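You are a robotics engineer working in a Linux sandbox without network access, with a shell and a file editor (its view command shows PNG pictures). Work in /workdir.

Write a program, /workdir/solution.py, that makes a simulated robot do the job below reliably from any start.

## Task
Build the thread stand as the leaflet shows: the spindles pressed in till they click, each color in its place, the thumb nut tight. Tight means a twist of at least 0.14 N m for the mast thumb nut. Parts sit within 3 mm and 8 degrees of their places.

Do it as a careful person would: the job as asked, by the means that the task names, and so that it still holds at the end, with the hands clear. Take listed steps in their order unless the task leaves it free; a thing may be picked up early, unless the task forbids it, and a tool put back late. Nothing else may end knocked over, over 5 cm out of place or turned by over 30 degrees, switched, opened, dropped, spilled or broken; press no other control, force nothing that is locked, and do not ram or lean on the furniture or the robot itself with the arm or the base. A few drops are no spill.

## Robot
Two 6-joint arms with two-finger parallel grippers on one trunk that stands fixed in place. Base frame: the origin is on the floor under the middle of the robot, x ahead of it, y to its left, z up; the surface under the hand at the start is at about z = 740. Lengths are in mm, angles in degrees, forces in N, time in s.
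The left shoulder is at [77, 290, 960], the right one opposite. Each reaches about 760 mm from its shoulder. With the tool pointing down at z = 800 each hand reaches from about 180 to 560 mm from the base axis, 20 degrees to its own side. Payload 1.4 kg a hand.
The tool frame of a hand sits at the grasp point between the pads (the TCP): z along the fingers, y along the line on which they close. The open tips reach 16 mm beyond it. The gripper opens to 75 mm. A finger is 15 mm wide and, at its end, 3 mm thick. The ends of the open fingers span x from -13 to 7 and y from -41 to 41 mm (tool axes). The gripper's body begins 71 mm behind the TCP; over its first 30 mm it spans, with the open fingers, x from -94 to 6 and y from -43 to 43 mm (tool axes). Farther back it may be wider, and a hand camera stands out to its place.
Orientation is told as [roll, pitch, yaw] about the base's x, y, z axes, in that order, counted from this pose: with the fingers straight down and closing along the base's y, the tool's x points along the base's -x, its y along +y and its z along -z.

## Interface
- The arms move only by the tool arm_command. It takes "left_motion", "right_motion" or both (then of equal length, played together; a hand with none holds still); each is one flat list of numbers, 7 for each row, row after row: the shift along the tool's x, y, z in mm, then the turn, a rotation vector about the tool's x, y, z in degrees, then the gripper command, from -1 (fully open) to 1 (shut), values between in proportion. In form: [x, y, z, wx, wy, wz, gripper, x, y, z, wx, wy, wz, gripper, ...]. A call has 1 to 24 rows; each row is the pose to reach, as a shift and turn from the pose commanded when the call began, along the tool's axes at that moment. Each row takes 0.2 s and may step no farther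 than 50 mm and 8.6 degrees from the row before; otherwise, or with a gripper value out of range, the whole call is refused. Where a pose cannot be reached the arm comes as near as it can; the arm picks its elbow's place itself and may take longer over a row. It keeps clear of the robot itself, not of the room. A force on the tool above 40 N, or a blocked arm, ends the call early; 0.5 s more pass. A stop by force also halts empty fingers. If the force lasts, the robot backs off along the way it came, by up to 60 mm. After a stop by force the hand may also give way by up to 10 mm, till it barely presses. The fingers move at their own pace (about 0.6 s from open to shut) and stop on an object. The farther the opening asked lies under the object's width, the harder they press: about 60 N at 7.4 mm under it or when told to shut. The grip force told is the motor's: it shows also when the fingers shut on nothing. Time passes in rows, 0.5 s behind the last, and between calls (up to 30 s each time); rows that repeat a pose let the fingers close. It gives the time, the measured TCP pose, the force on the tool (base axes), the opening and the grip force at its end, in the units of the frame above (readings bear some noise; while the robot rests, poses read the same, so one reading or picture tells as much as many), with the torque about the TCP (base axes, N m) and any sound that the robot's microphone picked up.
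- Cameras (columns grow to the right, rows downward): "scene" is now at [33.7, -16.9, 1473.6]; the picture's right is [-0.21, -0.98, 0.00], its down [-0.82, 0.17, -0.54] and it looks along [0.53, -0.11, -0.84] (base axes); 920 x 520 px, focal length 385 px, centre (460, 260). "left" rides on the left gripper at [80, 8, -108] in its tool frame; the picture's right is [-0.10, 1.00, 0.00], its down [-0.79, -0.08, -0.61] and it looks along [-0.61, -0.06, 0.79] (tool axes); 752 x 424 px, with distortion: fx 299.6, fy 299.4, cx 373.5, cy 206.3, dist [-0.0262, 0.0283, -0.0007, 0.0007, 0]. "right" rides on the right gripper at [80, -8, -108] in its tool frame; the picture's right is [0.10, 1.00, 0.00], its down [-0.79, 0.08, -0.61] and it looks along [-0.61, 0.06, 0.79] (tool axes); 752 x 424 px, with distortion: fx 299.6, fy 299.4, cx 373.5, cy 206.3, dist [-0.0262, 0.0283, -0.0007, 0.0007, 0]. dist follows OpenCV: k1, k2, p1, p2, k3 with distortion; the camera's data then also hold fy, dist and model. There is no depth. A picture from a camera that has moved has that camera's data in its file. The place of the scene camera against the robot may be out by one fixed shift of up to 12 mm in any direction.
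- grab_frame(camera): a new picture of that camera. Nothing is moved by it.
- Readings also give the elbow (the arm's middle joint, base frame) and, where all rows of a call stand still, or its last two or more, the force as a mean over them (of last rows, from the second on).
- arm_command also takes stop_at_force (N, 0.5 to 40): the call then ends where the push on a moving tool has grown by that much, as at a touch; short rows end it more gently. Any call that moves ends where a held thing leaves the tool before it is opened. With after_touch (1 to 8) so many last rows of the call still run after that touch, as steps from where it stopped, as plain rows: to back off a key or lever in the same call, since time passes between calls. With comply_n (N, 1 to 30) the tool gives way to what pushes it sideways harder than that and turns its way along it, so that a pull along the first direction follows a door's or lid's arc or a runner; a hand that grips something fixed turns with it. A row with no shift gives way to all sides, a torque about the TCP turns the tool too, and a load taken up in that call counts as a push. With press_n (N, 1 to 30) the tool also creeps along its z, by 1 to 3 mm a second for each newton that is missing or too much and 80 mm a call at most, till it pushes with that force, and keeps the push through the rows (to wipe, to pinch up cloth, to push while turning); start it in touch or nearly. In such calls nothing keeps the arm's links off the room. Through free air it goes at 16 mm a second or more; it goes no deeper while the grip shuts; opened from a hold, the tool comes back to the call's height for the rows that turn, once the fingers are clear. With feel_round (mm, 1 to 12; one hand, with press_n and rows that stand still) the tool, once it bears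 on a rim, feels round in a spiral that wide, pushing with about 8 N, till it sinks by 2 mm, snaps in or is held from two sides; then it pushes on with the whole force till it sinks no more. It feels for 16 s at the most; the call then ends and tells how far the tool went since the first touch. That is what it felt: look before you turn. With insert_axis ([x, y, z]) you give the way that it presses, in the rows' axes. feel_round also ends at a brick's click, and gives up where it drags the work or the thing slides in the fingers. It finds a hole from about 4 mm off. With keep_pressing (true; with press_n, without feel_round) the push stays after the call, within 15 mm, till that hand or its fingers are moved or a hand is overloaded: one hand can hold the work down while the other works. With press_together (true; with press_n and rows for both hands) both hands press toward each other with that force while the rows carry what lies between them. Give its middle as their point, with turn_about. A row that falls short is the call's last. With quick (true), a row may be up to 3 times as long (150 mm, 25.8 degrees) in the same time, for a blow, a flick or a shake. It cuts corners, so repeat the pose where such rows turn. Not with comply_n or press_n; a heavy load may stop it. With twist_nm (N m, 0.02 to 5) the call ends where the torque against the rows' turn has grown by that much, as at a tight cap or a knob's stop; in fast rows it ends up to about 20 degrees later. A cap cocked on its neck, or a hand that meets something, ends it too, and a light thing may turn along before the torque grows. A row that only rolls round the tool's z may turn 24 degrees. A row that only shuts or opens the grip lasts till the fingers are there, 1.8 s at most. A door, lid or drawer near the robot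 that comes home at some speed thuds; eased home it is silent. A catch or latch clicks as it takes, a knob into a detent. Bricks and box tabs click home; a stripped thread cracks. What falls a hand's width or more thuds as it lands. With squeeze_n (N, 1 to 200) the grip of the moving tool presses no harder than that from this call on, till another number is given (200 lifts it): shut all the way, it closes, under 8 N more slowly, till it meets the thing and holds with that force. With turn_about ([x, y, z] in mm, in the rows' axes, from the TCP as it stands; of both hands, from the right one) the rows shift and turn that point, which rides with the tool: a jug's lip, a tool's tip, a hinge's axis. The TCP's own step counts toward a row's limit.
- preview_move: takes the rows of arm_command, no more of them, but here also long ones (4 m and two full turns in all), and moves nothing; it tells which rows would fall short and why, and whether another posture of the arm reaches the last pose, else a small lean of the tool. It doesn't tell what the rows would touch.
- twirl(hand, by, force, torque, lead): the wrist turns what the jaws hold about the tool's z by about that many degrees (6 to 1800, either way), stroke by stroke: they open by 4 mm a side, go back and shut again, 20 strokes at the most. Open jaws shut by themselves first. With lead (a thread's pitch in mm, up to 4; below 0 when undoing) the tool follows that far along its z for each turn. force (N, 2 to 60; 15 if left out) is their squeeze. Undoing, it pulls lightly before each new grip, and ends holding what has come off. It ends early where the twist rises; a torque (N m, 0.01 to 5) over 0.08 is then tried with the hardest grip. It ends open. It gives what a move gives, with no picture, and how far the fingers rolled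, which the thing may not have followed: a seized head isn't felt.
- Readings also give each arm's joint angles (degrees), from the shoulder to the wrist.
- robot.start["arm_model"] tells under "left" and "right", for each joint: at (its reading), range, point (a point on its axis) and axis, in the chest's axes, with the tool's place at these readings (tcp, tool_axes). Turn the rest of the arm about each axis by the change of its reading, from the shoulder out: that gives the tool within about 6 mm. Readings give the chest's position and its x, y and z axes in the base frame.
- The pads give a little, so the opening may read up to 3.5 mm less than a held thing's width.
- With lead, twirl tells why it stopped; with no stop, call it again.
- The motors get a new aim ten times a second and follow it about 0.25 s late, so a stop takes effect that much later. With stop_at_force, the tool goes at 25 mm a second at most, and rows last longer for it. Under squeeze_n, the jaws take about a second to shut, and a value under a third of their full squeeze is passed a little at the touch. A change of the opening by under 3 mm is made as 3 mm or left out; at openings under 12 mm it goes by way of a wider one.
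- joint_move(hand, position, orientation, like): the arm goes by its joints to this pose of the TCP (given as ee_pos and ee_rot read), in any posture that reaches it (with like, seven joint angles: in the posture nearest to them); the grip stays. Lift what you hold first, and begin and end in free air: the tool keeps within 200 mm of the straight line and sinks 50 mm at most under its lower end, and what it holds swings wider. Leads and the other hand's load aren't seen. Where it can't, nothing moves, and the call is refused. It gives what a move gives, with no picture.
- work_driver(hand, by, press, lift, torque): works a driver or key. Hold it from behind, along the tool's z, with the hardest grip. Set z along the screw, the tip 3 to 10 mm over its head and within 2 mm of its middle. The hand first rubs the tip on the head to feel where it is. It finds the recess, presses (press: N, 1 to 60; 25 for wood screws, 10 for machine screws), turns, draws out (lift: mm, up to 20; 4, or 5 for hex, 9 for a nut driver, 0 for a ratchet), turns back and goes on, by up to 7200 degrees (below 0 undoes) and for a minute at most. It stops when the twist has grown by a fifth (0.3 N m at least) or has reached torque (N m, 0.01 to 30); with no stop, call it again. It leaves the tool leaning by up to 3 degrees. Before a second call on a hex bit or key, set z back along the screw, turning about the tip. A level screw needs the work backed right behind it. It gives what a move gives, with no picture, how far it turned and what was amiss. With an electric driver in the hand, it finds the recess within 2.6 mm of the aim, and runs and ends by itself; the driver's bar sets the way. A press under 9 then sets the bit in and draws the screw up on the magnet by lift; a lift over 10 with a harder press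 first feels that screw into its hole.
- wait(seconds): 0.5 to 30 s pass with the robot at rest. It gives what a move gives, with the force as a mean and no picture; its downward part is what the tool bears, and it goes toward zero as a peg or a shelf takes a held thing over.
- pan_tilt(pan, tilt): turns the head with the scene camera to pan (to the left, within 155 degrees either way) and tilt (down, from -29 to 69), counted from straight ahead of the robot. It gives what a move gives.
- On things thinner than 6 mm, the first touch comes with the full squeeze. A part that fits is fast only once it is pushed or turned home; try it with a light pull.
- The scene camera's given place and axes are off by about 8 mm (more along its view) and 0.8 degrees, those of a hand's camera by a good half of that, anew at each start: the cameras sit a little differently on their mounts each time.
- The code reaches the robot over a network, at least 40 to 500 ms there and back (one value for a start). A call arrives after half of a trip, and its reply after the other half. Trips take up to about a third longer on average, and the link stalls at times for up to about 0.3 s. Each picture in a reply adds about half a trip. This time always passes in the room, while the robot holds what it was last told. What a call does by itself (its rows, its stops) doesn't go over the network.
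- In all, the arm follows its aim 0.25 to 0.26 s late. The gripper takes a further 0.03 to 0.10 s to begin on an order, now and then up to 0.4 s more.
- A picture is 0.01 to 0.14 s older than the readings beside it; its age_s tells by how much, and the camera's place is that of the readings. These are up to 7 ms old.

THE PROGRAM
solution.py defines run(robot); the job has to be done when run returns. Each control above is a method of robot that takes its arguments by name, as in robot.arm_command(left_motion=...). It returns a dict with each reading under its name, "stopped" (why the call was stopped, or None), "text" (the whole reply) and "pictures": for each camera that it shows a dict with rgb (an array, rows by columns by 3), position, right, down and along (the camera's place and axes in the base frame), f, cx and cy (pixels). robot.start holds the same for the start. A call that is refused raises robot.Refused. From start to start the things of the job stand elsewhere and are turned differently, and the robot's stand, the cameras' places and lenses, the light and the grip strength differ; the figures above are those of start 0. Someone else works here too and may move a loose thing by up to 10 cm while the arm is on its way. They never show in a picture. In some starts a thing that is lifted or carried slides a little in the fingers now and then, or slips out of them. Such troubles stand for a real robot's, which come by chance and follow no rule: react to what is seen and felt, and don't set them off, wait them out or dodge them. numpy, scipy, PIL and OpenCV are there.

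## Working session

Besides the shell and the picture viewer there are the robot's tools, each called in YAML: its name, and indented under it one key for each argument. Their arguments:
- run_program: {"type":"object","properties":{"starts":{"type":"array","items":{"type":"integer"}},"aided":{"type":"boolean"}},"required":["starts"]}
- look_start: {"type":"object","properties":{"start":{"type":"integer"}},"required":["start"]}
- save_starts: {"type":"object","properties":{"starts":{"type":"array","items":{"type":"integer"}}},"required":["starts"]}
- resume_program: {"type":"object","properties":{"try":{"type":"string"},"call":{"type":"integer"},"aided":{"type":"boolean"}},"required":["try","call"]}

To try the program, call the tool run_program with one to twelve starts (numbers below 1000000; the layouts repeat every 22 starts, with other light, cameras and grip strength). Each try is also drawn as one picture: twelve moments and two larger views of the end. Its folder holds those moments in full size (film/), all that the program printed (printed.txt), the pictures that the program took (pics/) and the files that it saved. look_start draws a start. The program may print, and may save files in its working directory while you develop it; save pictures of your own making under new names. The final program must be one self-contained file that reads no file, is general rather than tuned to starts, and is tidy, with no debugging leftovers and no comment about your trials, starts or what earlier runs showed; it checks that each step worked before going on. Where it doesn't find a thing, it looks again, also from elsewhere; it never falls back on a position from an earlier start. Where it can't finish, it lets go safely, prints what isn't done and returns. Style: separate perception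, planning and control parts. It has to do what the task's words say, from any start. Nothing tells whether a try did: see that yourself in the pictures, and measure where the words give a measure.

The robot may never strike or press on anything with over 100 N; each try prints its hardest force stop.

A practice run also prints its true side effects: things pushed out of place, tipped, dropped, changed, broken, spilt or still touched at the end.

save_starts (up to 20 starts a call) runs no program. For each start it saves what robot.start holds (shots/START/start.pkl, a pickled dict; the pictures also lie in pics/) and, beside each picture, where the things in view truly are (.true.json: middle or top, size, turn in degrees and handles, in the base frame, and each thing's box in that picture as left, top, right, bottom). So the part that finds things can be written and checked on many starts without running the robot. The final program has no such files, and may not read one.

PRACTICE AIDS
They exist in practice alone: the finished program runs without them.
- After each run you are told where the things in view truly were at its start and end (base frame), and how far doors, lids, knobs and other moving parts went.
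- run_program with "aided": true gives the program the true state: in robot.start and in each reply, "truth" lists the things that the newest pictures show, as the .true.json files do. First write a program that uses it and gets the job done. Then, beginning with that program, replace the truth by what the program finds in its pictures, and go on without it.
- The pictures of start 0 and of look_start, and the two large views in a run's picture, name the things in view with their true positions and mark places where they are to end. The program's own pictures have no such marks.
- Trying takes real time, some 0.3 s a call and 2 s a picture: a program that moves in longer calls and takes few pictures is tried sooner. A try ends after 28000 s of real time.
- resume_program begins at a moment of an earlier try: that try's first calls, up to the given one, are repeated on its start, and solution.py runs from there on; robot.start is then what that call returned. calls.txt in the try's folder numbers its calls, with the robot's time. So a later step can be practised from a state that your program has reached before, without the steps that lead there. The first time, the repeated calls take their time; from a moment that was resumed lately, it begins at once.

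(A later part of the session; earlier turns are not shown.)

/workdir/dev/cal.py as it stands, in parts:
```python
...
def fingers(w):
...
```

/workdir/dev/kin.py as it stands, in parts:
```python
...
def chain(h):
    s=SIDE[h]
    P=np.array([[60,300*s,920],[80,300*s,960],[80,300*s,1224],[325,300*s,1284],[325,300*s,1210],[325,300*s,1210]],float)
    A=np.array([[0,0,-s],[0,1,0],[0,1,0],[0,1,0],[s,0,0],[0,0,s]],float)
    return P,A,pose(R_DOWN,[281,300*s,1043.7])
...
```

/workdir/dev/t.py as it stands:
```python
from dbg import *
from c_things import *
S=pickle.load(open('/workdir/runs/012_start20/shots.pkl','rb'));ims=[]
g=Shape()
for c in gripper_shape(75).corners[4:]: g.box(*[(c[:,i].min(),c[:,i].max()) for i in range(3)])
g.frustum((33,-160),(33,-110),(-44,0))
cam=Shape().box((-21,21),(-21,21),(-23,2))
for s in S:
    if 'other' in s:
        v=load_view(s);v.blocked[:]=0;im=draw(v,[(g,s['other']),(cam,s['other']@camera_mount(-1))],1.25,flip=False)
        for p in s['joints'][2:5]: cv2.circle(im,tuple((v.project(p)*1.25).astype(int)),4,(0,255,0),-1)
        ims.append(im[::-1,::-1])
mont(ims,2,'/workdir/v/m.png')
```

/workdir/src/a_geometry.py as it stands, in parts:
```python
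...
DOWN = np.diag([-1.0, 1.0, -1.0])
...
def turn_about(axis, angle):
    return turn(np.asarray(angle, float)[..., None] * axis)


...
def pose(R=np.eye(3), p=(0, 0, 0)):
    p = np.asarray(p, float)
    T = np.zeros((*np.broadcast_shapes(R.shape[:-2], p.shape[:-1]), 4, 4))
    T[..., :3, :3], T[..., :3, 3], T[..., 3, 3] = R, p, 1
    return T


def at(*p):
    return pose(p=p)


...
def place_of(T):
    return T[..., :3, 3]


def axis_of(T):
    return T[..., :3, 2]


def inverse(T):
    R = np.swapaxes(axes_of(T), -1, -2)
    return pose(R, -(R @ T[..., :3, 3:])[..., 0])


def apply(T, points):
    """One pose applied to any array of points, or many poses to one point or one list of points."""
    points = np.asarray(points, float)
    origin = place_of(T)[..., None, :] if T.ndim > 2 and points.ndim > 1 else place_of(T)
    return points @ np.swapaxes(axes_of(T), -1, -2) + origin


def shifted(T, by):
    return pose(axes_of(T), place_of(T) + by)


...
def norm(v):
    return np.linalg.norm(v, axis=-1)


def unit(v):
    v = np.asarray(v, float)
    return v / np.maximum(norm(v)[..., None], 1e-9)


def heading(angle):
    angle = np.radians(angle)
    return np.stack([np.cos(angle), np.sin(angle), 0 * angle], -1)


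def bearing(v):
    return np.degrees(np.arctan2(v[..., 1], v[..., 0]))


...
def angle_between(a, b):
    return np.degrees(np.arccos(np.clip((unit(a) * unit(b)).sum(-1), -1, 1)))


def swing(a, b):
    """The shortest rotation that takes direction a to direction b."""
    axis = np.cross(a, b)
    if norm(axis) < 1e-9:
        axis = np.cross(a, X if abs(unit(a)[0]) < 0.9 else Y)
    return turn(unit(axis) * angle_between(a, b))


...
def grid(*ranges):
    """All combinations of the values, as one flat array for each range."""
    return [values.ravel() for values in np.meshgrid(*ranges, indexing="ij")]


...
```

```bash
cd /workdir/dev; tail -9 ../runs/012_start20/log.txt; python3 t.py
```

```text
look 6 r right sup 0.65 n 427 [ 0.91 -1.49  1.05 -0.13  0.3   0.3 ] 1.0s
look 7 other left sup 0.66 n 85 [ 5.86  4.56  6.09  0.34 -0.82  0.86] 1.5s
look 8 other left sup 0.57 n 116 [3.79 2.48 1.26 0.5  0.12 0.23] 1.0s
look 9 r right sup 0.67 n 694 [-0.24  1.2  -0.94 -0.26 -0.03 -0.04] 1.0s
look 10 other left sup 0.30 n 80 [ 0.56 -0.22 -0.07 -0.01 -0.01  0.12] 1.1s
look 11 other left sup 0.39 n 108 [ 0.54  0.27 -0.47  0.15  0.1  -0.15] 0.8s
look 12 r right sup 0.75 n 569 [ 0.68 -1.96  0.   -0.08 -0.15 -0.58] 1.0s
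look 13 other left sup 0.31 n 67 [ 0.23  0.39 -1.71  0.42 -0.06 -0.02] 1.0s
look 14 other left sup 0.33 n 100 [ 0.43  0.46  0.75 -0.06 -0.08  0.  ] 0.9s
```

View /workdir/v/m.png

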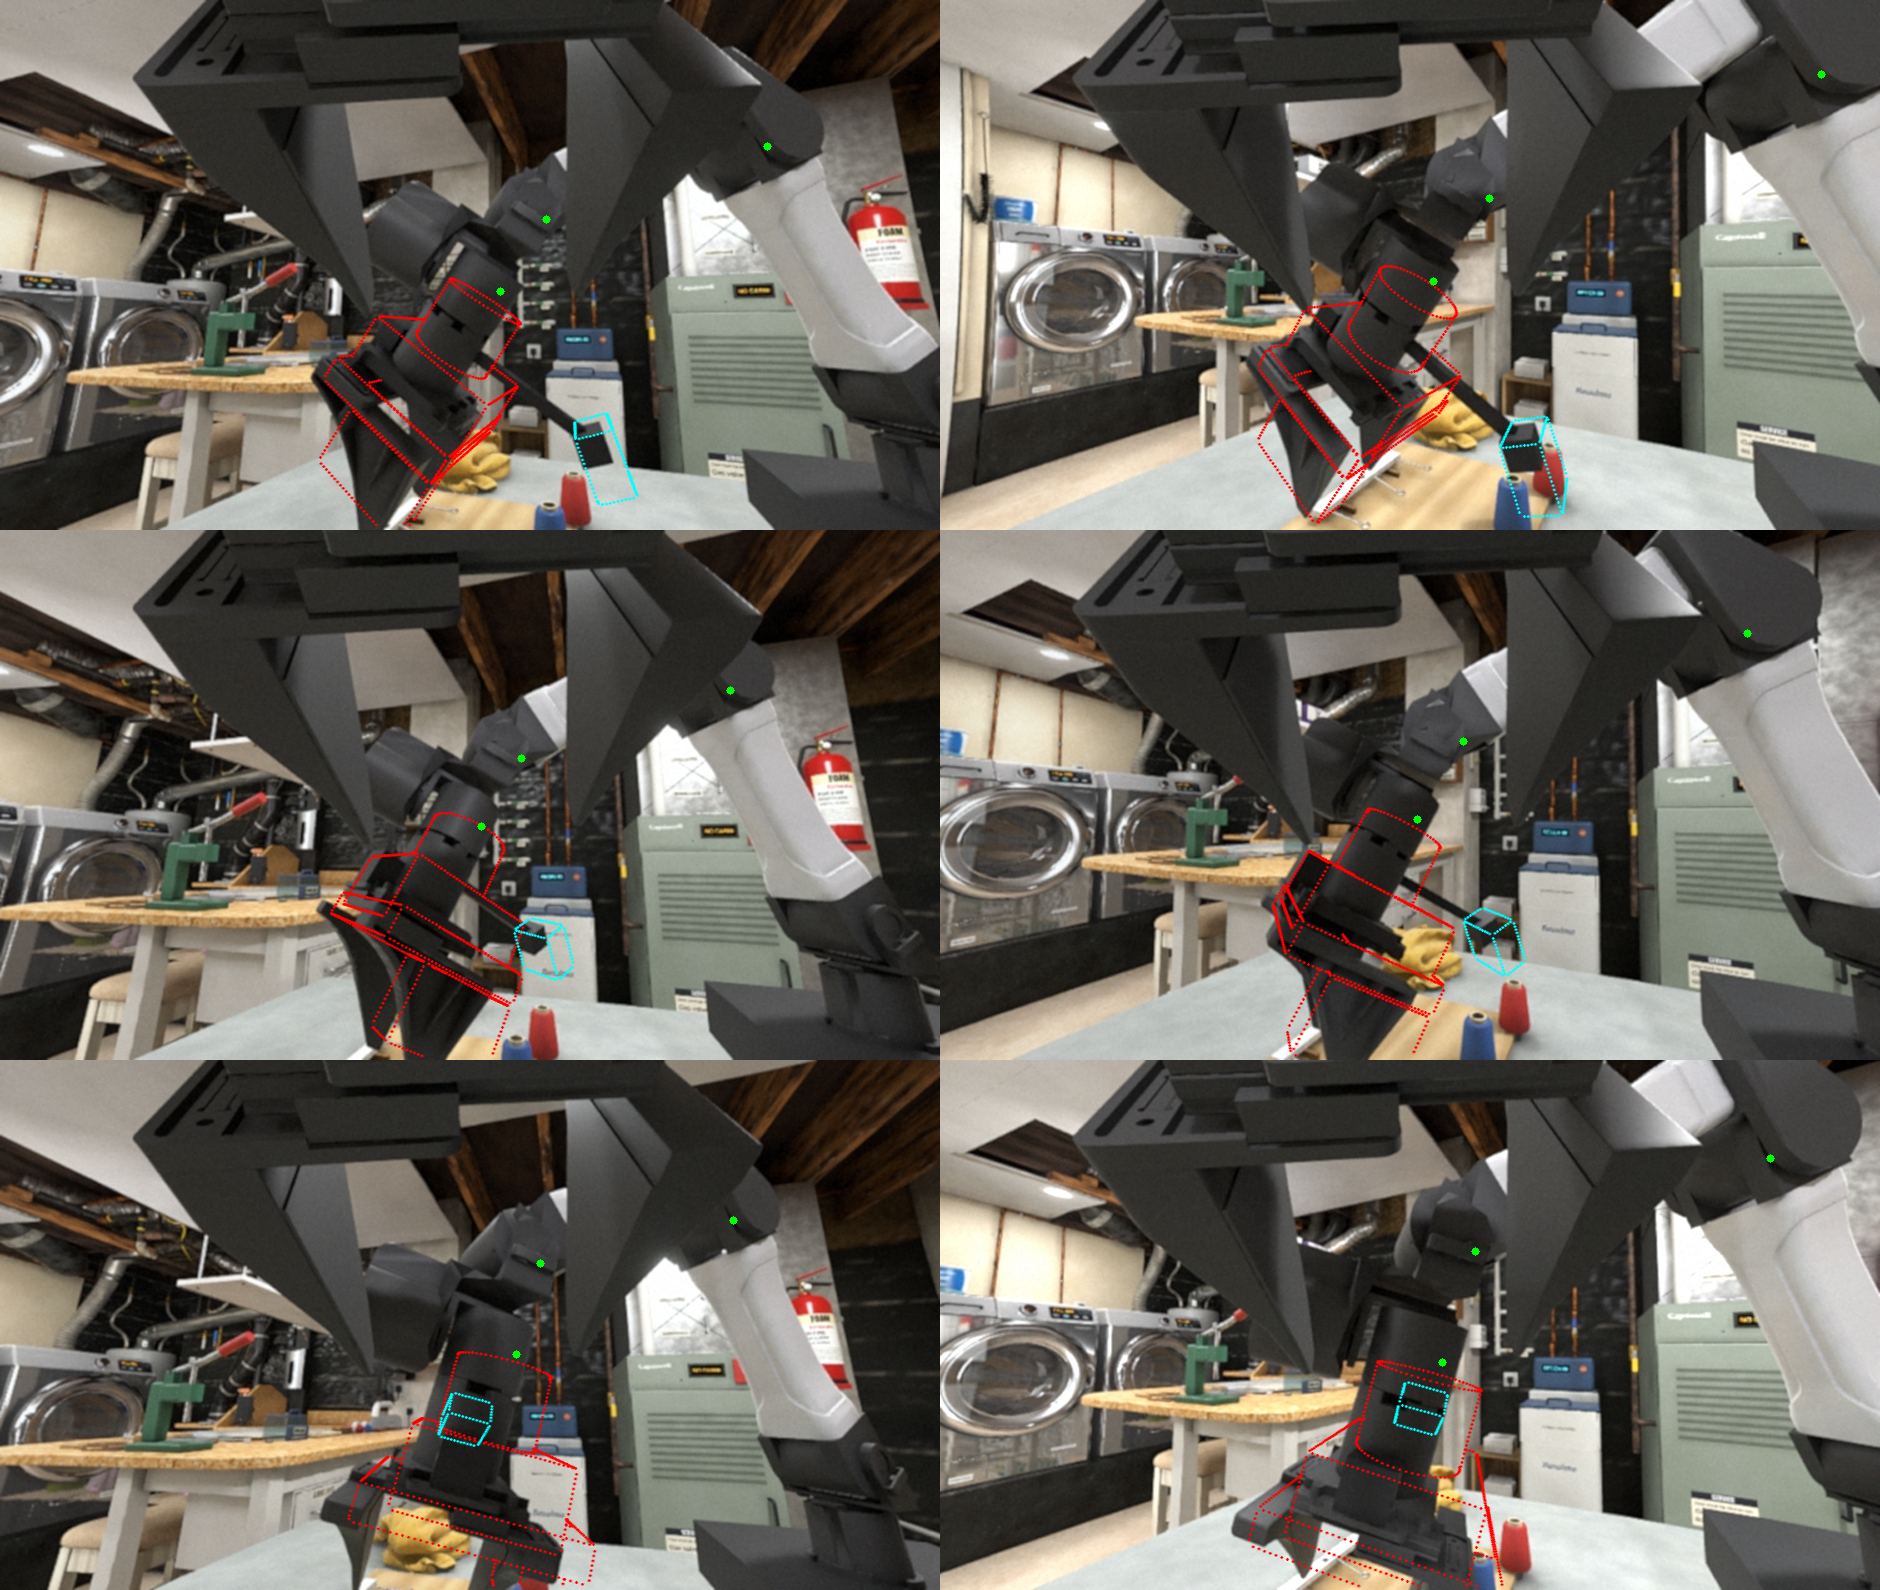

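```bash
cd /workdir; cat > src/c_shapes.py <<'EOF'
from functools import cached_property, lru_cache
import numpy as np
from scipy.spatial import ConvexHull
from a_geometry import *

# ======================================================================== shapes


class Shape:
    """A rigid thing: the edges that show in pictures and the convex solids that fill it."""

    def __init__(self):
        self.lines, self.rims, self.flanks, self.solids, self.corners = [], [], [], [], []

    def hull(self, points):
        points = np.asarray(points, float)
        planes = ConvexHull(points).equations
        self.solids.append(planes[np.unique(planes.round(3), axis=0, return_index=True)[1]])
        self.corners.append(points)
        return self

    def block(self, xs, ys, zs, frame=np.eye(4)):
        return self.hull(apply(frame, np.transpose(grid(xs, ys, zs))))

    def rod(self, a, b, radius):
        frame = pose(swing(Z, np.subtract(b, a)), a)
        return self.hull(apply(frame, [radius * heading(angle) + z * Z for z in (0, norm(np.subtract(b, a)))
                                       for angle in range(0, 360, 45)]))

    def outline(self, points, closed=True):
        points = np.asarray(points, float)
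        self.lines += list(zip(points, np.roll(points, -1, 0)))[:None if closed else -1]
        return self

    def rectangle(self, xs, ys, z):
        return self.outline([(xs[i], ys[j], z) for i, j in ((0, 0), (0, 1), (1, 1), (1, 0))])

    def box(self, xs, ys, zs, foot=True):
        for z in zs[0 if foot else 1:]:
            self.rectangle(xs, ys, z)
        for x, y in zip(*grid(xs, ys)):
            self.outline([(x, y, z) for z in zs], closed=False)
        return self.block(xs, ys, zs)

    def rim(self, radius, z, centre=(0, 0)):
        self.rims.append((np.array([*centre, z], float), radius))
        return self

    def frustum(self, low, high, centre=(0, 0), rims=(True, True)):
        """A round solid about z between two (radius, z) sections."""
        for section, shows in zip((low, high), rims):
            if shows:
                self.rim(*section, centre)
        self.flanks.append((np.array([*centre, 0.0]), low, high))
        return self.hull([r * heading(a) + (*centre, z) for r, z in (low, high) for a in range(0, 360, 24)])

    def edges(self, eye, spacing):
        """Points on the edges and on the outline as seen from eye, and their directions."""
        lines = list(self.lines)
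        for centre, (r0, z0), (r1, z1) in self.flanks:
            sight = eye - centre
            reach = (r0 + (r1 - r0) * (sight[2] - z0) / (z1 - z0)) / max(norm(sight[:2]), 1e-6)
            if abs(reach) < 1:
                for out in heading(bearing(sight) + np.degrees(np.arccos(reach)) * np.array([-1, 1])):
                    lines.append((centre + r0 * out + z0 * Z, centre + r1 * out + z1 * Z))
        points, directions = [np.zeros((0, 3))], [np.zeros((0, 3))]
        for a, b in lines:
            length = norm(b - a)
            count = int(np.clip(length / spacing, 1, 24 + length / 8))
            points.append(a + np.outer((np.arange(count) + 1) / (count + 1), b - a))
            directions.append(np.tile((b - a) / length, (count, 1)))
        for centre, radius in self.rims:
            angles = np.linspace(0, 360, int(np.clip(6.3 * radius / spacing, 10, 60)), endpoint=False)
            points.append(centre + radius * heading(angles))
            directions.append(heading(angles + 90))
        return np.concatenate(points), np.concatenate(directions)

    def hides(self, eye, points, margin=-0.5):
        """Which of the points lie behind a solid, grown by margin, as seen from eye."""
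        hidden = np.zeros(len(points), bool)
        for planes in self.solids:
            outside = planes[:, :3] @ eye + planes[:, 3] - margin
            rate = (points - eye) @ planes[:, :3].T
            reach = -outside / np.where(np.abs(rate) < 1e-9, 1e-9, rate)
            enter = np.where(rate < 0, reach, 0).max(1)
            hidden |= enter < np.where(rate >= 0, reach, 1).min(1).clip(max=1)
        return hidden

    @cached_property
    def samples(self):
        """The solids' corners, and points between them on the surface."""
        between_corners = []
        for corners in self.corners:
            for face in ConvexHull(corners).simplices:
                for a, b in zip(corners[face], corners[np.roll(face, 1)]):
                    between_corners.append(np.linspace(a, b, min(int(norm(b - a) / 9) + 2, 60)))
        points = np.concatenate(between_corners)
        return np.concatenate([*self.corners, points[np.unique((points / 11).round(), axis=0, return_index=True)[1]]])

    @cached_property
    def bounds(self):
        return self.samples.min(0), self.samples.max(0)

    @cached_property
    def middle(self):
        return np.mean(self.bounds, 0)

    @cached_property
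    def radius(self):
        return norm(self.samples - self.middle).max()

    def distance(self, points):
        """About how far the points lie outside, never too much."""
        return np.min([(points @ planes[:, :3].T + planes[:, 3]).max(-1) for planes in self.solids], 0)

    def gaps(self, poses, other, where, enough=25.0):
        """The room between this shape at each of the poses and the other shape, up to enough."""
        relative = inverse(where) @ poses
        gaps = np.full(len(poses), enough)
        near = other.distance(apply(relative, self.middle)) < self.radius + enough
        if near.any():
            for a, b, T in ((self, other, relative[near]), (other, self, inverse(relative[near]))):
                points = apply(T.astype(np.float32), a.samples)
                close = ((points > b.bounds[0] - enough) & (points < b.bounds[1] + enough)).all(-1)
                distances = np.full(close.shape, enough)
                distances[close] = b.distance(points[close])
                gaps[near] = np.minimum(gaps[near], distances.min(1))
        return gaps
EOF
cat > src/c_things.py <<'EOF'
from functools import lru_cache
import numpy as np
from a_geometry import *
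from c_shapes import *

# ======================================================================== the gripper and the kit

FULL_OPENING = 75.0


def camera_mount(side):
    along, right = unit([-0.6093, -0.06 * side, 0.7906]), unit([-0.0977 * side, 0.9952, 0])
    down = unit(np.cross(along, right))
    return pose(np.c_[np.cross(down, along), down, along], (81.2, 7.3 * side, -107.9))


def finger_outline(opening):
    """The edges of the fingers that the hand's camera sees clearly, in the tool's frame."""
    corners = np.array([(8.4, 22.3, -48), (7.3, 7.8, -10.7), (7.6, 2.85, 15.8), (7.6, 0, 15.8), (-6, 0, 14.8),
                        (-43.6, 1.8, -30)]) + opening / 2 * Y
    return Shape().outline(corners, closed=False).outline(corners * (1, -1, 1), closed=False)


def gripper_shape(opening):
    """The fingers and the gripper's body, in the tool's frame."""
    sections = [((-6, 7.5), 3, 15.7), ((-27.5, 7.5), 8, -10.5), ((-64, 8.5), 25, -54)]
    shape = Shape()
    for side in (-1, 1):
        for pair in zip(sections, sections[1:]):
            shape.hull([(x, side * (opening / 2 + y), z) for xs, thick, z in pair for x in xs for y in (0, thick)])
    shape.block((-94, 9), (-opening / 2 - 26, opening / 2 + 26), (-75, -54))
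    return shape.block((-94, 9), (-46, 46), (-100, -66))


@lru_cache(None)
def hand_shape(side, opening):
    """All that moves with the tool and may hit things, with some room to spare round the camera and the wrist."""
    shape, mount = gripper_shape(opening), camera_mount(side)
    shape.block((-17, 17), (-17, 17), (-26, 5), mount).rod((-20, 0, -135), apply(mount, -12 * Z), 9)
    return shape.rod((-44, 0, -100), (-44, 0, -140), 40).rod((-44, 0, -135), (-44, 0, -200), 88)


# The world's frame lies on the parts board, under the middle of the base as it is laid out;
# x points away from the robot. The base's own frame starts out the same.
TABLE = -11.0
BOARD_X, BOARD_Y = (-76.3, 183.0), (-359.7, 359.7)
RACK_SEATS = [at(-31.5, y, 16.0) for y in (168.0, 210.0, 252.0)]
MAST_ON_BEARERS = pose(turn_about(X, 90), (133.5, 290.5, 14.0))
BAR_ON_BEARERS = at(153.0, -200.0, 8.0)

SPINDLE_SEATS = [at(-25.5, y, 18.0) for y in (75.0, 0.0, -75.0)]
BOBBIN_SEAT, PIN_TOP = at(38.5, -80.0, 22.0), 39.5
MAST_SEAT, SOCKET_TOP = at(38.5, 0.0, 10.0), 40.0
SPINDLE_FOOT, SPINDLE_TOP, COLLAR, FLANGE = -14.0, 74.0, 4.0, 4.0
MAST_SHOULDER, TENON_TOP, STUD_TOP, BAR_THICKNESS = 191.0, 198.0, 211.0, 8.0


def base_shape():
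    shape = Shape().box((-56.5, 18.2), (-109.8, 109.8), (2.7, 18)).box((18.2, 56), (-109.8, 109.8), (2.7, 9.7))
    for seat in SPINDLE_SEATS:
        shape.rim(4.25, 18, seat[:2, 3])
    shape.box((25.6, 51.4), (-12.9, 12.9), (9.7, SOCKET_TOP)).rectangle((32.1, 44.9), (-6.4, 6.4), SOCKET_TOP)
    pin = BOBBIN_SEAT[:2, 3]
    return shape.frustum((7.8, 9.7), (7.8, 22), pin).frustum((2.65, 22), (2.65, PIN_TOP), pin)


def bar_shape():
    shape = Shape().box((-9, 9), (-88, 88), (0, BAR_THICKNESS)).rectangle((-4.35, 4.35), (-4.35, 4.35), BAR_THICKNESS)
    for root, eye in ((75, 75), (-12, 0), (-75, -75)):
        shape.rod((-9, root, 4), (-59, eye, 4), 1.3).rod((-64, eye, 2.8), (-64, eye, 5.2), 6.2)
        shape.rim(6, 4.5, (-64, eye)).rim(4, 4.5, (-64, eye))
    return shape


BASE = base_shape()
BOARD = Shape().box(BOARD_X, BOARD_Y, (TABLE, -0.2), foot=False).box((-43.4, -19.4), (150.2, 270.1), (0, 15.8))
BEARERS = Shape()
for bearer_xs, bearer_y in (((118, 149), 245), ((118, 149), 135), ((125, 168), -155), ((125, 168), -245)):
    BEARERS.block(bearer_xs, (bearer_y - 3.5, bearer_y + 3.5), (0, 8))
TABLE_TOP = Shape().block((-900, 900), (-1200, 1200), (TABLE - 100, TABLE))


def support_level(point):
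    on_board = BOARD_X[0] < point[0] < BOARD_X[1] and BOARD_Y[0] < point[1] < BOARD_Y[1]
    return 0.0 if on_board else TABLE


class Grip:
    """A way to hold a part: the point on it that lies depth beyond the TCP, and the tool's angles in the part's frame.

    With a lean, the fingers close aslant: such a grip is only good for moving the part to a handier place.
    """

    def __init__(self, point, width, depth, tilt, lean=0.0, azimuth=0.0, cost=0.0, exact=True):
        R = turn_about(Z, azimuth) @ turn_about(X, lean) @ turn_about(-Y, tilt) @ DOWN
        self.tool, self.point = pose(R, point) @ at(0, 0, -depth), np.asarray(point, float)
        self.width, self.cost, self.exact = width, cost, exact and lean == 0


def over_tips(height, depth, tilt):
    """The point on a part's axis at which a grip keeps the fingertips at this height."""
    return Z * (height + (15.7 - depth) * abs(np.cos(np.radians(tilt))) + 7.5 * abs(np.sin(np.radians(tilt))))


def tilt_cost(tilt, best=35):
    return ((tilt - best) / 25) ** 2 if 0 <= tilt <= 70 else 4.0


class Kind:
    """A sort of part. symmetry counts the turns about its axis that leave it the same; rests are the tilts it lies at."""

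    def __init__(self, name, shape, grips, squeeze, play, rests, symmetry=36):
        self.name, self.shape, self.grips, self.squeeze, self.play, self.rests = name, shape, grips, squeeze, play, rests
        self.round = symmetry > 4
        self.turns = pose(turn_about(Z, np.arange(symmetry) * 360 / symmetry))

    def resting(self, point, tilt, azimuth):
        """The pose of such a part on a level support at point."""
        R = turn_about(Z, azimuth) @ turn_about(Y, tilt)
        lowest = (self.shape.samples @ R.T)[:, 2].min()
        return pose(R, np.array(point, float) - (R @ self.shape.middle) * (1, 1, 0) - lowest * Z)


LOW_TILTS, ALL_TILTS = range(0, 66, 5), range(-170, 181, 10)
STEEP_TILTS = [tilt for tilt in ALL_TILTS if tilt not in LOW_TILTS]

BOBBIN = Kind(
    "bobbin",
    Shape().frustum((10.25, 0), (10.25, 1)).frustum((9.8, 1), (9.8, 10.6), rims=(False, False))
    .frustum((10.25, 10.6), (10.25, 11.6)).rim(3.1, 0).rim(3.1, 11.6),
    [Grip(over_tips(1, 11, tilt), 20.5, 11, tilt, cost=tilt_cost(tilt, 25)) for tilt in LOW_TILTS]
    + [Grip(5.8 * Z, 20.5, 9, tilt, cost=3) for tilt in ALL_TILTS],
    squeeze=20, play=7, rests=(0, 90))
NUT = Kind(
    "thumb nut",
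    Shape().frustum((7, 0), (7, 5)).frustum((14.4, 5), (14.4, 14), rims=(True, False))
    .frustum((14.4, 14), (13.6, 15), rims=(False, True)).rim(3.9, 15).rim(3.9, 0),
    [Grip(over_tips(2, 10, tilt), 28, 10, tilt, cost=tilt_cost(tilt)) for tilt in LOW_TILTS]
    + [Grip(10 * Z, 28, depth, tilt, cost=3) for tilt in ALL_TILTS for depth in (6, 12.5)],
    squeeze=25, play=7, rests=(0, 90))
HOLDER = Kind(
    "cone holder",
    Shape().frustum((21, 0), (21, FLANGE)).frustum((11.25, FLANGE), (9.85, 26.3), rims=(True, False))
    .frustum((9.85, 26.3), (8.5, 28.6), rims=(False, True)).rim(5.1, 28.6).rim(5.1, 0),
    [Grip(over_tips(height, depth, tilt), 21, depth, tilt, cost=tilt_cost(tilt) + cost)
     for tilt in LOW_TILTS for height, depth, cost in ((7, 6, 0), (13, 10, 2))]
    + [Grip(19 * Z, 21, 8, tilt, cost=3) for tilt in ALL_TILTS]
    + [Grip(23 * Z, 21, 10, tilt, lean, cost=3 + abs(lean) / 10) for tilt in range(44, 66, 3)
       for lean in (-40, -30, -20, 20, 30, 40)],
    squeeze=20, play=6, rests=(0, 115))
CONE = Kind(
    "cone",
    Shape().frustum((22.1, 4.3), (16.6, 54), rims=(True, False)).frustum((16.6, 54), (15, 57), rims=(False, True))
    .frustum((9.7, 57), (9.7, 62)).rim(7.3, 62).frustum((14.5, 0), (14.5, 4.3), rims=(True, False)).rim(12, 0),
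    [Grip(height * Z, 45 - 0.22 * height, 4, tilt, cost=tilt_cost(tilt)) for tilt in [*LOW_TILTS, *STEEP_TILTS]
     for height in (30, 40)],
    squeeze=25, play=8, rests=(0, 96.3))
SPINDLE = Kind(
    "spindle",
    Shape().frustum((4, -12.7), (4, 0)).frustum((8, 0), (8, COLLAR)).frustum((4, COLLAR), (4, 72), rims=(True, False))
    .frustum((4, 72), (2.2, SPINDLE_TOP), rims=(False, True)),
    [Grip(height * Z, 8, 4, tilt, cost=tilt_cost(tilt) + cost) for tilt in range(15, 66, 5)
     for height, cost in ((38, 0), (52, 0.5))]
    + [Grip(30 * Z, 8, 12.5, tilt, cost=4) for tilt in ALL_TILTS],
    squeeze=60, play=8, rests=(93,))
MAST = Kind(
    "mast",
    Shape().box((-6, 6), (-6, 6), (1, MAST_SHOULDER)).box((-4, 4), (-4, 4), (MAST_SHOULDER, TENON_TOP))
    .frustum((2.9, TENON_TOP), (2.9, STUD_TOP)),
    [Grip(height * Z, 12 + abs(twist) / 8, depth, tilt, azimuth=twist,
          cost=(tilt - 60) ** 2 / 600 + abs(twist) / 8 + abs(height - 85) / 40 + depth / 8)
     for tilt in range(50, 131, 10) for height in (75, 95, 130) for depth in (5, 10)
     for twist in (-40, -30, -20, -10, 0, 10, 20, 30, 40)],
    squeeze=60, play=6, rests=(90,), symmetry=4)
BAR = Kind(
    "guide bar",
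    bar_shape(),
    [Grip((-24, -8.4, 4), 2.5, 9, tilt, azimuth=-13.5, cost=tilt_cost(tilt)) for tilt in LOW_TILTS],
    squeeze=50, play=8, rests=(0,), symmetry=1)
EOF
cat > src/f_world.py <<'EOF'
import numpy as np
from a_geometry import *
from c_things import *

# ======================================================================== what is known of the room


class Part:
    """One part of the kit. T is its pose; doubt says within how many mm that is known; seat is its pose on the base."""

    def __init__(self, kind, T=None, doubt=12.0, colour=None):
        self.kind, self.shape, self.T, self.doubt, self.colour = kind, kind.shape, T, doubt, colour
        self.name = f"{colour} {kind.name}" if colour else kind.name
        self.seat = None

    @property
    def middle(self):
        return apply(self.T, self.shape.middle)


class World:
    def __init__(self):
        self.base = np.eye(4)
        self.base_covariance = np.diag([0.3, 0.3, 0.1]) ** 2
        self.parts = []
        self.fixtures = []

    def move_base(self, base):
        self.base = base
        for part in self.parts:
            if part.seat is not None:
                part.T = base @ part.seat

    def base_was_touched(self):
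        self.base_covariance = self.base_covariance + np.diag([1.5, 1.5, 0.7]) ** 2

    def placed(self, *without):
        return [part for part in self.parts if part.T is not None and part not in without]

    def occluders(self, *without):
        return [(part.shape, part.T) for part in self.placed(*without)]

    def supports(self):
        return [(TABLE_TOP, np.eye(4)), (BOARD, np.eye(4)), (BEARERS, np.eye(4))]

    def obstacles(self, *without):
        """Shapes, their poses, and how much extra room to leave them."""
        return ([(BASE, self.base, 0.0)] + [(shape, np.eye(4), 0.0) for shape in self.fixtures]
                + [(part.shape, part.T, part.doubt) for part in self.placed(*without)])
EOF
cat > src/g_planning.py <<'EOF'
import numpy as np
from scipy.sparse.csgraph import dijkstra
from a_geometry import *
from c_things import *
from f_world import *

# ======================================================================== planning

BACK_OFF = 55.0
LIFT = 30.0
REGRIP_COST = 4.0


def backed(tools, distance):
    """The tools drawn back and upward from what lies between their fingers."""
    closing = tools[..., :3, 1]
    upward = unit(Z - closing[..., 2:] * closing)
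    return shifted(tools, distance * unit(upward - axis_of(tools)))


def opening_for(kind, grip):
    return float(min(2 * round(grip.width / 2 + kind.play), FULL_OPENING))


def posture_costs(arm, tools, least_slack):
    q = arm.postures_for(tools)
    slack = arm.chain.slack(q)
    cost = (np.maximum(14 - slack, 0) / 7) ** 2 + ((q[:, 4] - 90) / 45) ** 2 + (q[:, 5] / 120) ** 2
    return np.where(slack >= least_slack, cost, np.inf)


def crowding_costs(shape, poses, world, without):
    """What it costs for the shape to be at each of the poses; it may come close to the supports."""
    cost = np.zeros(len(poses))
    for other, where, doubt in [(*support, None) for support in world.supports()] + world.obstacles(*without):
        free = np.isfinite(cost)
        gaps = shape.gaps(poses[free], other, where)
        if doubt is None:
            cost[free] += np.where(gaps > 0.2, 0, np.inf)
        else:
            cost[free] += np.where(gaps > 1 + doubt / 4, (np.maximum(10 + doubt - gaps, 0) / 7) ** 2, np.inf)
    return cost


def holding_costs(arm, world, part, T, tools, openings, rise, least_slack):
    """What it costs for the arm to be at each tool pose by the part at T, to raise it, and to back off from it."""
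    stations = [tools, backed(tools, BACK_OFF), shifted(tools, rise * Z), backed(tools, 22), shifted(tools, rise / 2 * Z)]
    cost = np.zeros(len(tools))
    for station in stations[:3]:
        free = np.isfinite(cost)
        if free.any():
            cost[free] = np.maximum(cost[free], posture_costs(arm, station[free], least_slack))
    for opening in np.unique(openings):
        hand = hand_shape(arm.side, opening)
        chosen = np.flatnonzero(np.isfinite(cost) & (openings == opening))
        crowding = np.zeros(len(chosen))
        for i, station in enumerate(stations):
            free = np.isfinite(crowding)
            poses = station[chosen[free]]
            here = crowding_costs(hand, poses, world, [part])
            if i in (0, 1, 3):
                here[hand.gaps(poses, part.shape, T, 5.0) < 0.2] = np.inf
            crowding[free] = np.maximum(crowding[free], here)
        cost[chosen] += crowding
    return cost


class Access:
    """For each of a part's grips, what it costs an arm to hold the part at T in that way, and the best tool pose."""

    def __init__(self, arm, world, part, T, rise=LIFT, least_slack=1.5, wanted=None):
        kind = part.kind
        tools = T @ kind.turns @ np.array([grip.tool for grip in kind.grips])[:, None]
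        openings = np.broadcast_to([[opening_for(kind, grip)] for grip in kind.grips], tools.shape[:2])
        tried = axis_of(tools)[..., 2] < 0.3
        if wanted is not None:
            tried &= wanted[:, None]
        costs = np.full(tried.shape, np.inf)
        costs[tried] = holding_costs(arm, world, part, T, tools[tried], openings[tried], rise, least_slack)
        self.arm, self.T, self.costs = arm, T, costs.min(1)
        self.tools = tools[np.arange(len(tools)), costs.argmin(1)]


class Transfer:
    """Picking a part up and putting it down, with one arm and one grip."""

    def __init__(self, part, pick, place, final, shunned=()):
        costs = pick.costs + place.costs + [grip.cost + 3 * shunned.count(grip) for grip in part.kind.grips]
        best = costs.argmin()
        self.arm, self.grip, self.cost, self.final = pick.arm, part.kind.grips[best], costs[best], final
        self.tool, self.goal = pick.tools[best], place.T


def free_spots(world, part, arm):
    """Places on a level support, handy for the arm, that have room for the part and the hand."""
    points = apply(arm.calibration.robot_base, np.c_[(*grid(range(300, 521, 20), range(-400, 401, 20)), np.zeros(492))])
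    points[:, 2] = [support_level(point) for point in points]
    room = np.abs(Shape().block(BOARD_X, BOARD_Y, (-999, 999)).distance(points)) + 25
    for shape, T, doubt in [(BEARERS, np.eye(4), 0), *world.obstacles(part)]:
        room = np.minimum(room, shape.distance(apply(inverse(T), points + 12 * Z)) - doubt)
    room = np.minimum(room, norm(points - (-31, 210, 0)) - 60)
    reach = norm((points - arm.shoulder)[:, :2])
    costs = (np.maximum(part.shape.radius + 70 - room, 0) / 15) ** 2 + ((reach - 400) / 50) ** 2
    costs += norm(points - part.middle) / 200
    spots = []
    for point in points[np.argsort(costs)]:
        if len(spots) < 3 and all(norm(point - spot) > 110 for spot in spots):
            spots.append(point)
    return spots


def plan_transfer(arms, world, part, goal, rise, shunned):
    """The first transfer on the cheapest way to bring the part to its goal, by way of free spots if need be."""
    kind = part.kind
    exact = np.array([grip.exact for grip in kind.grips])
    picks = [Access(arm, world, part, part.T) for arm in arms]
    places = [Access(arm, world, part, goal, rise, 4.0, exact) for arm in arms]
    best = min((Transfer(part, pick, place, True, shunned) for pick, place in zip(picks, places)), key=lambda t: t.cost)
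    total = best.cost
    for tilt in kind.rests:
        if total < 3 * REGRIP_COST:
            break
        azimuths = [0] if tilt == 0 and kind.round else range(0, 360, 45)
        for pick in (pick for pick in picks if np.isfinite(pick.costs).any()):
            for spot in free_spots(world, part, pick.arm)[:3 if len(azimuths) == 1 else 2]:
                for azimuth in azimuths:
                    rest = kind.resting(spot, tilt, azimuth)
                    there = [Access(arm, world, part, rest, wanted=np.isfinite(pick.costs) if arm is pick.arm else None)
                             for arm in [pick.arm]]
                    first = Transfer(part, pick, there[0], False, shunned)
                    if first.cost + REGRIP_COST >= total:
                        continue
                    onward = min(Transfer(part, Access(place.arm, world, part, rest, wanted=np.isfinite(place.costs)),
                                          place, True).cost for place in places)
                    cost = first.cost + REGRIP_COST + min(onward, 60 + angle_between(axis_of(rest), Z) / 3)
                    if cost < total:
                        best, total = first, cost
    return best if np.isfinite(total) else None


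def plan_placing(arm, world, part, in_hand, opening, goal, rise):
    """The best of the goal's like poses for the part as it now lies in the hand, or None."""
    goals = goal @ part.kind.turns
    costs = holding_costs(arm, world, part, goal, goals @ inverse(in_hand), np.full(len(goals), opening), rise, 1.5)
    return goals[costs.argmin()] if np.isfinite(costs.min()) else None


def plan_route(arm, world, goal, opening, room=18.0):
    """Postures that lead the arm, and what it holds, to the goal posture clear of everything; or None."""
    start = arm.posture
    bodies = [(hand_shape(arm.side, opening), np.eye(4))] + ([(arm.held.shape, arm.in_hand)] if arm.held else [])
    obstacles = [(*support, 0.0) for support in world.supports()] + world.obstacles(arm.held)

    def gaps(postures):
        tools = arm.tools_at(postures)
        return np.array([shape.gaps(tools @ offset, other, where, room + doubt) - doubt
                         for shape, offset in bodies for other, where, doubt in obstacles])

    end_gaps, end_tools = gaps(np.array([start, goal])), arm.tools_at(np.array([start, goal]))

    def is_clear(postures):
        apart = np.maximum(norm(place_of(arm.tools_at(postures))[:, None] - place_of(end_tools)) - 15, 0)
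        needed = np.minimum((end_gaps[:, None] - 1.5 + 0.2 * apart).min(-1), room - 0.1)
        return (gaps(postures) >= needed).all(0)

    def is_open(a, b):
        return is_clear(np.linspace(a, b, int(np.abs(b - a).max() / 2) + 3)).all()

    if is_open(start, goal):
        return [start, goal]
    ends = [shifted(T, up * Z + back * unit((arm.shoulder - place_of(T)) * (1, 1, 0)))
            for T in end_tools for up, back in ((40, 0), (90, 30), (150, 80), (30, 70), (90, 140), (220, 140))]
    random = np.random.default_rng(0)
    scattered = np.linspace(start, goal, 40) + random.normal(size=(40, 6)) * (12, 18, 18, 20, 15, 25) - (0, 15, 0, 0, 0, 0)
    nodes = np.r_[arm.postures_for(np.array(ends)), scattered]
    nodes = nodes[arm.chain.slack(nodes) > 1]
    nodes = np.r_[[start, goal], nodes[is_clear(nodes)]]
    lengths = norm((nodes[:, None] - nodes) * (1, 1, 0.8, 0.5, 0.5, 0.3)) + 8
    checked = set()
    for _ in range(120):
        distances, before = dijkstra(lengths, directed=False, indices=1, return_predecessors=True)
        if not np.isfinite(distances[0]):
            break
        route = [0]
        while route[-1] != 1:
            route.append(before[route[-1]])
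        blocked = next((leg for leg in zip(route, route[1:]) if leg not in checked and not is_open(*nodes[list(leg)])), None)
        if blocked is None:
            return list(nodes[route])
        checked.update(zip(route, route[1:route.index(blocked[1])]))
        lengths[blocked] = lengths[blocked[::-1]] = 0
    return None
EOF
```

```text
(no output)
```

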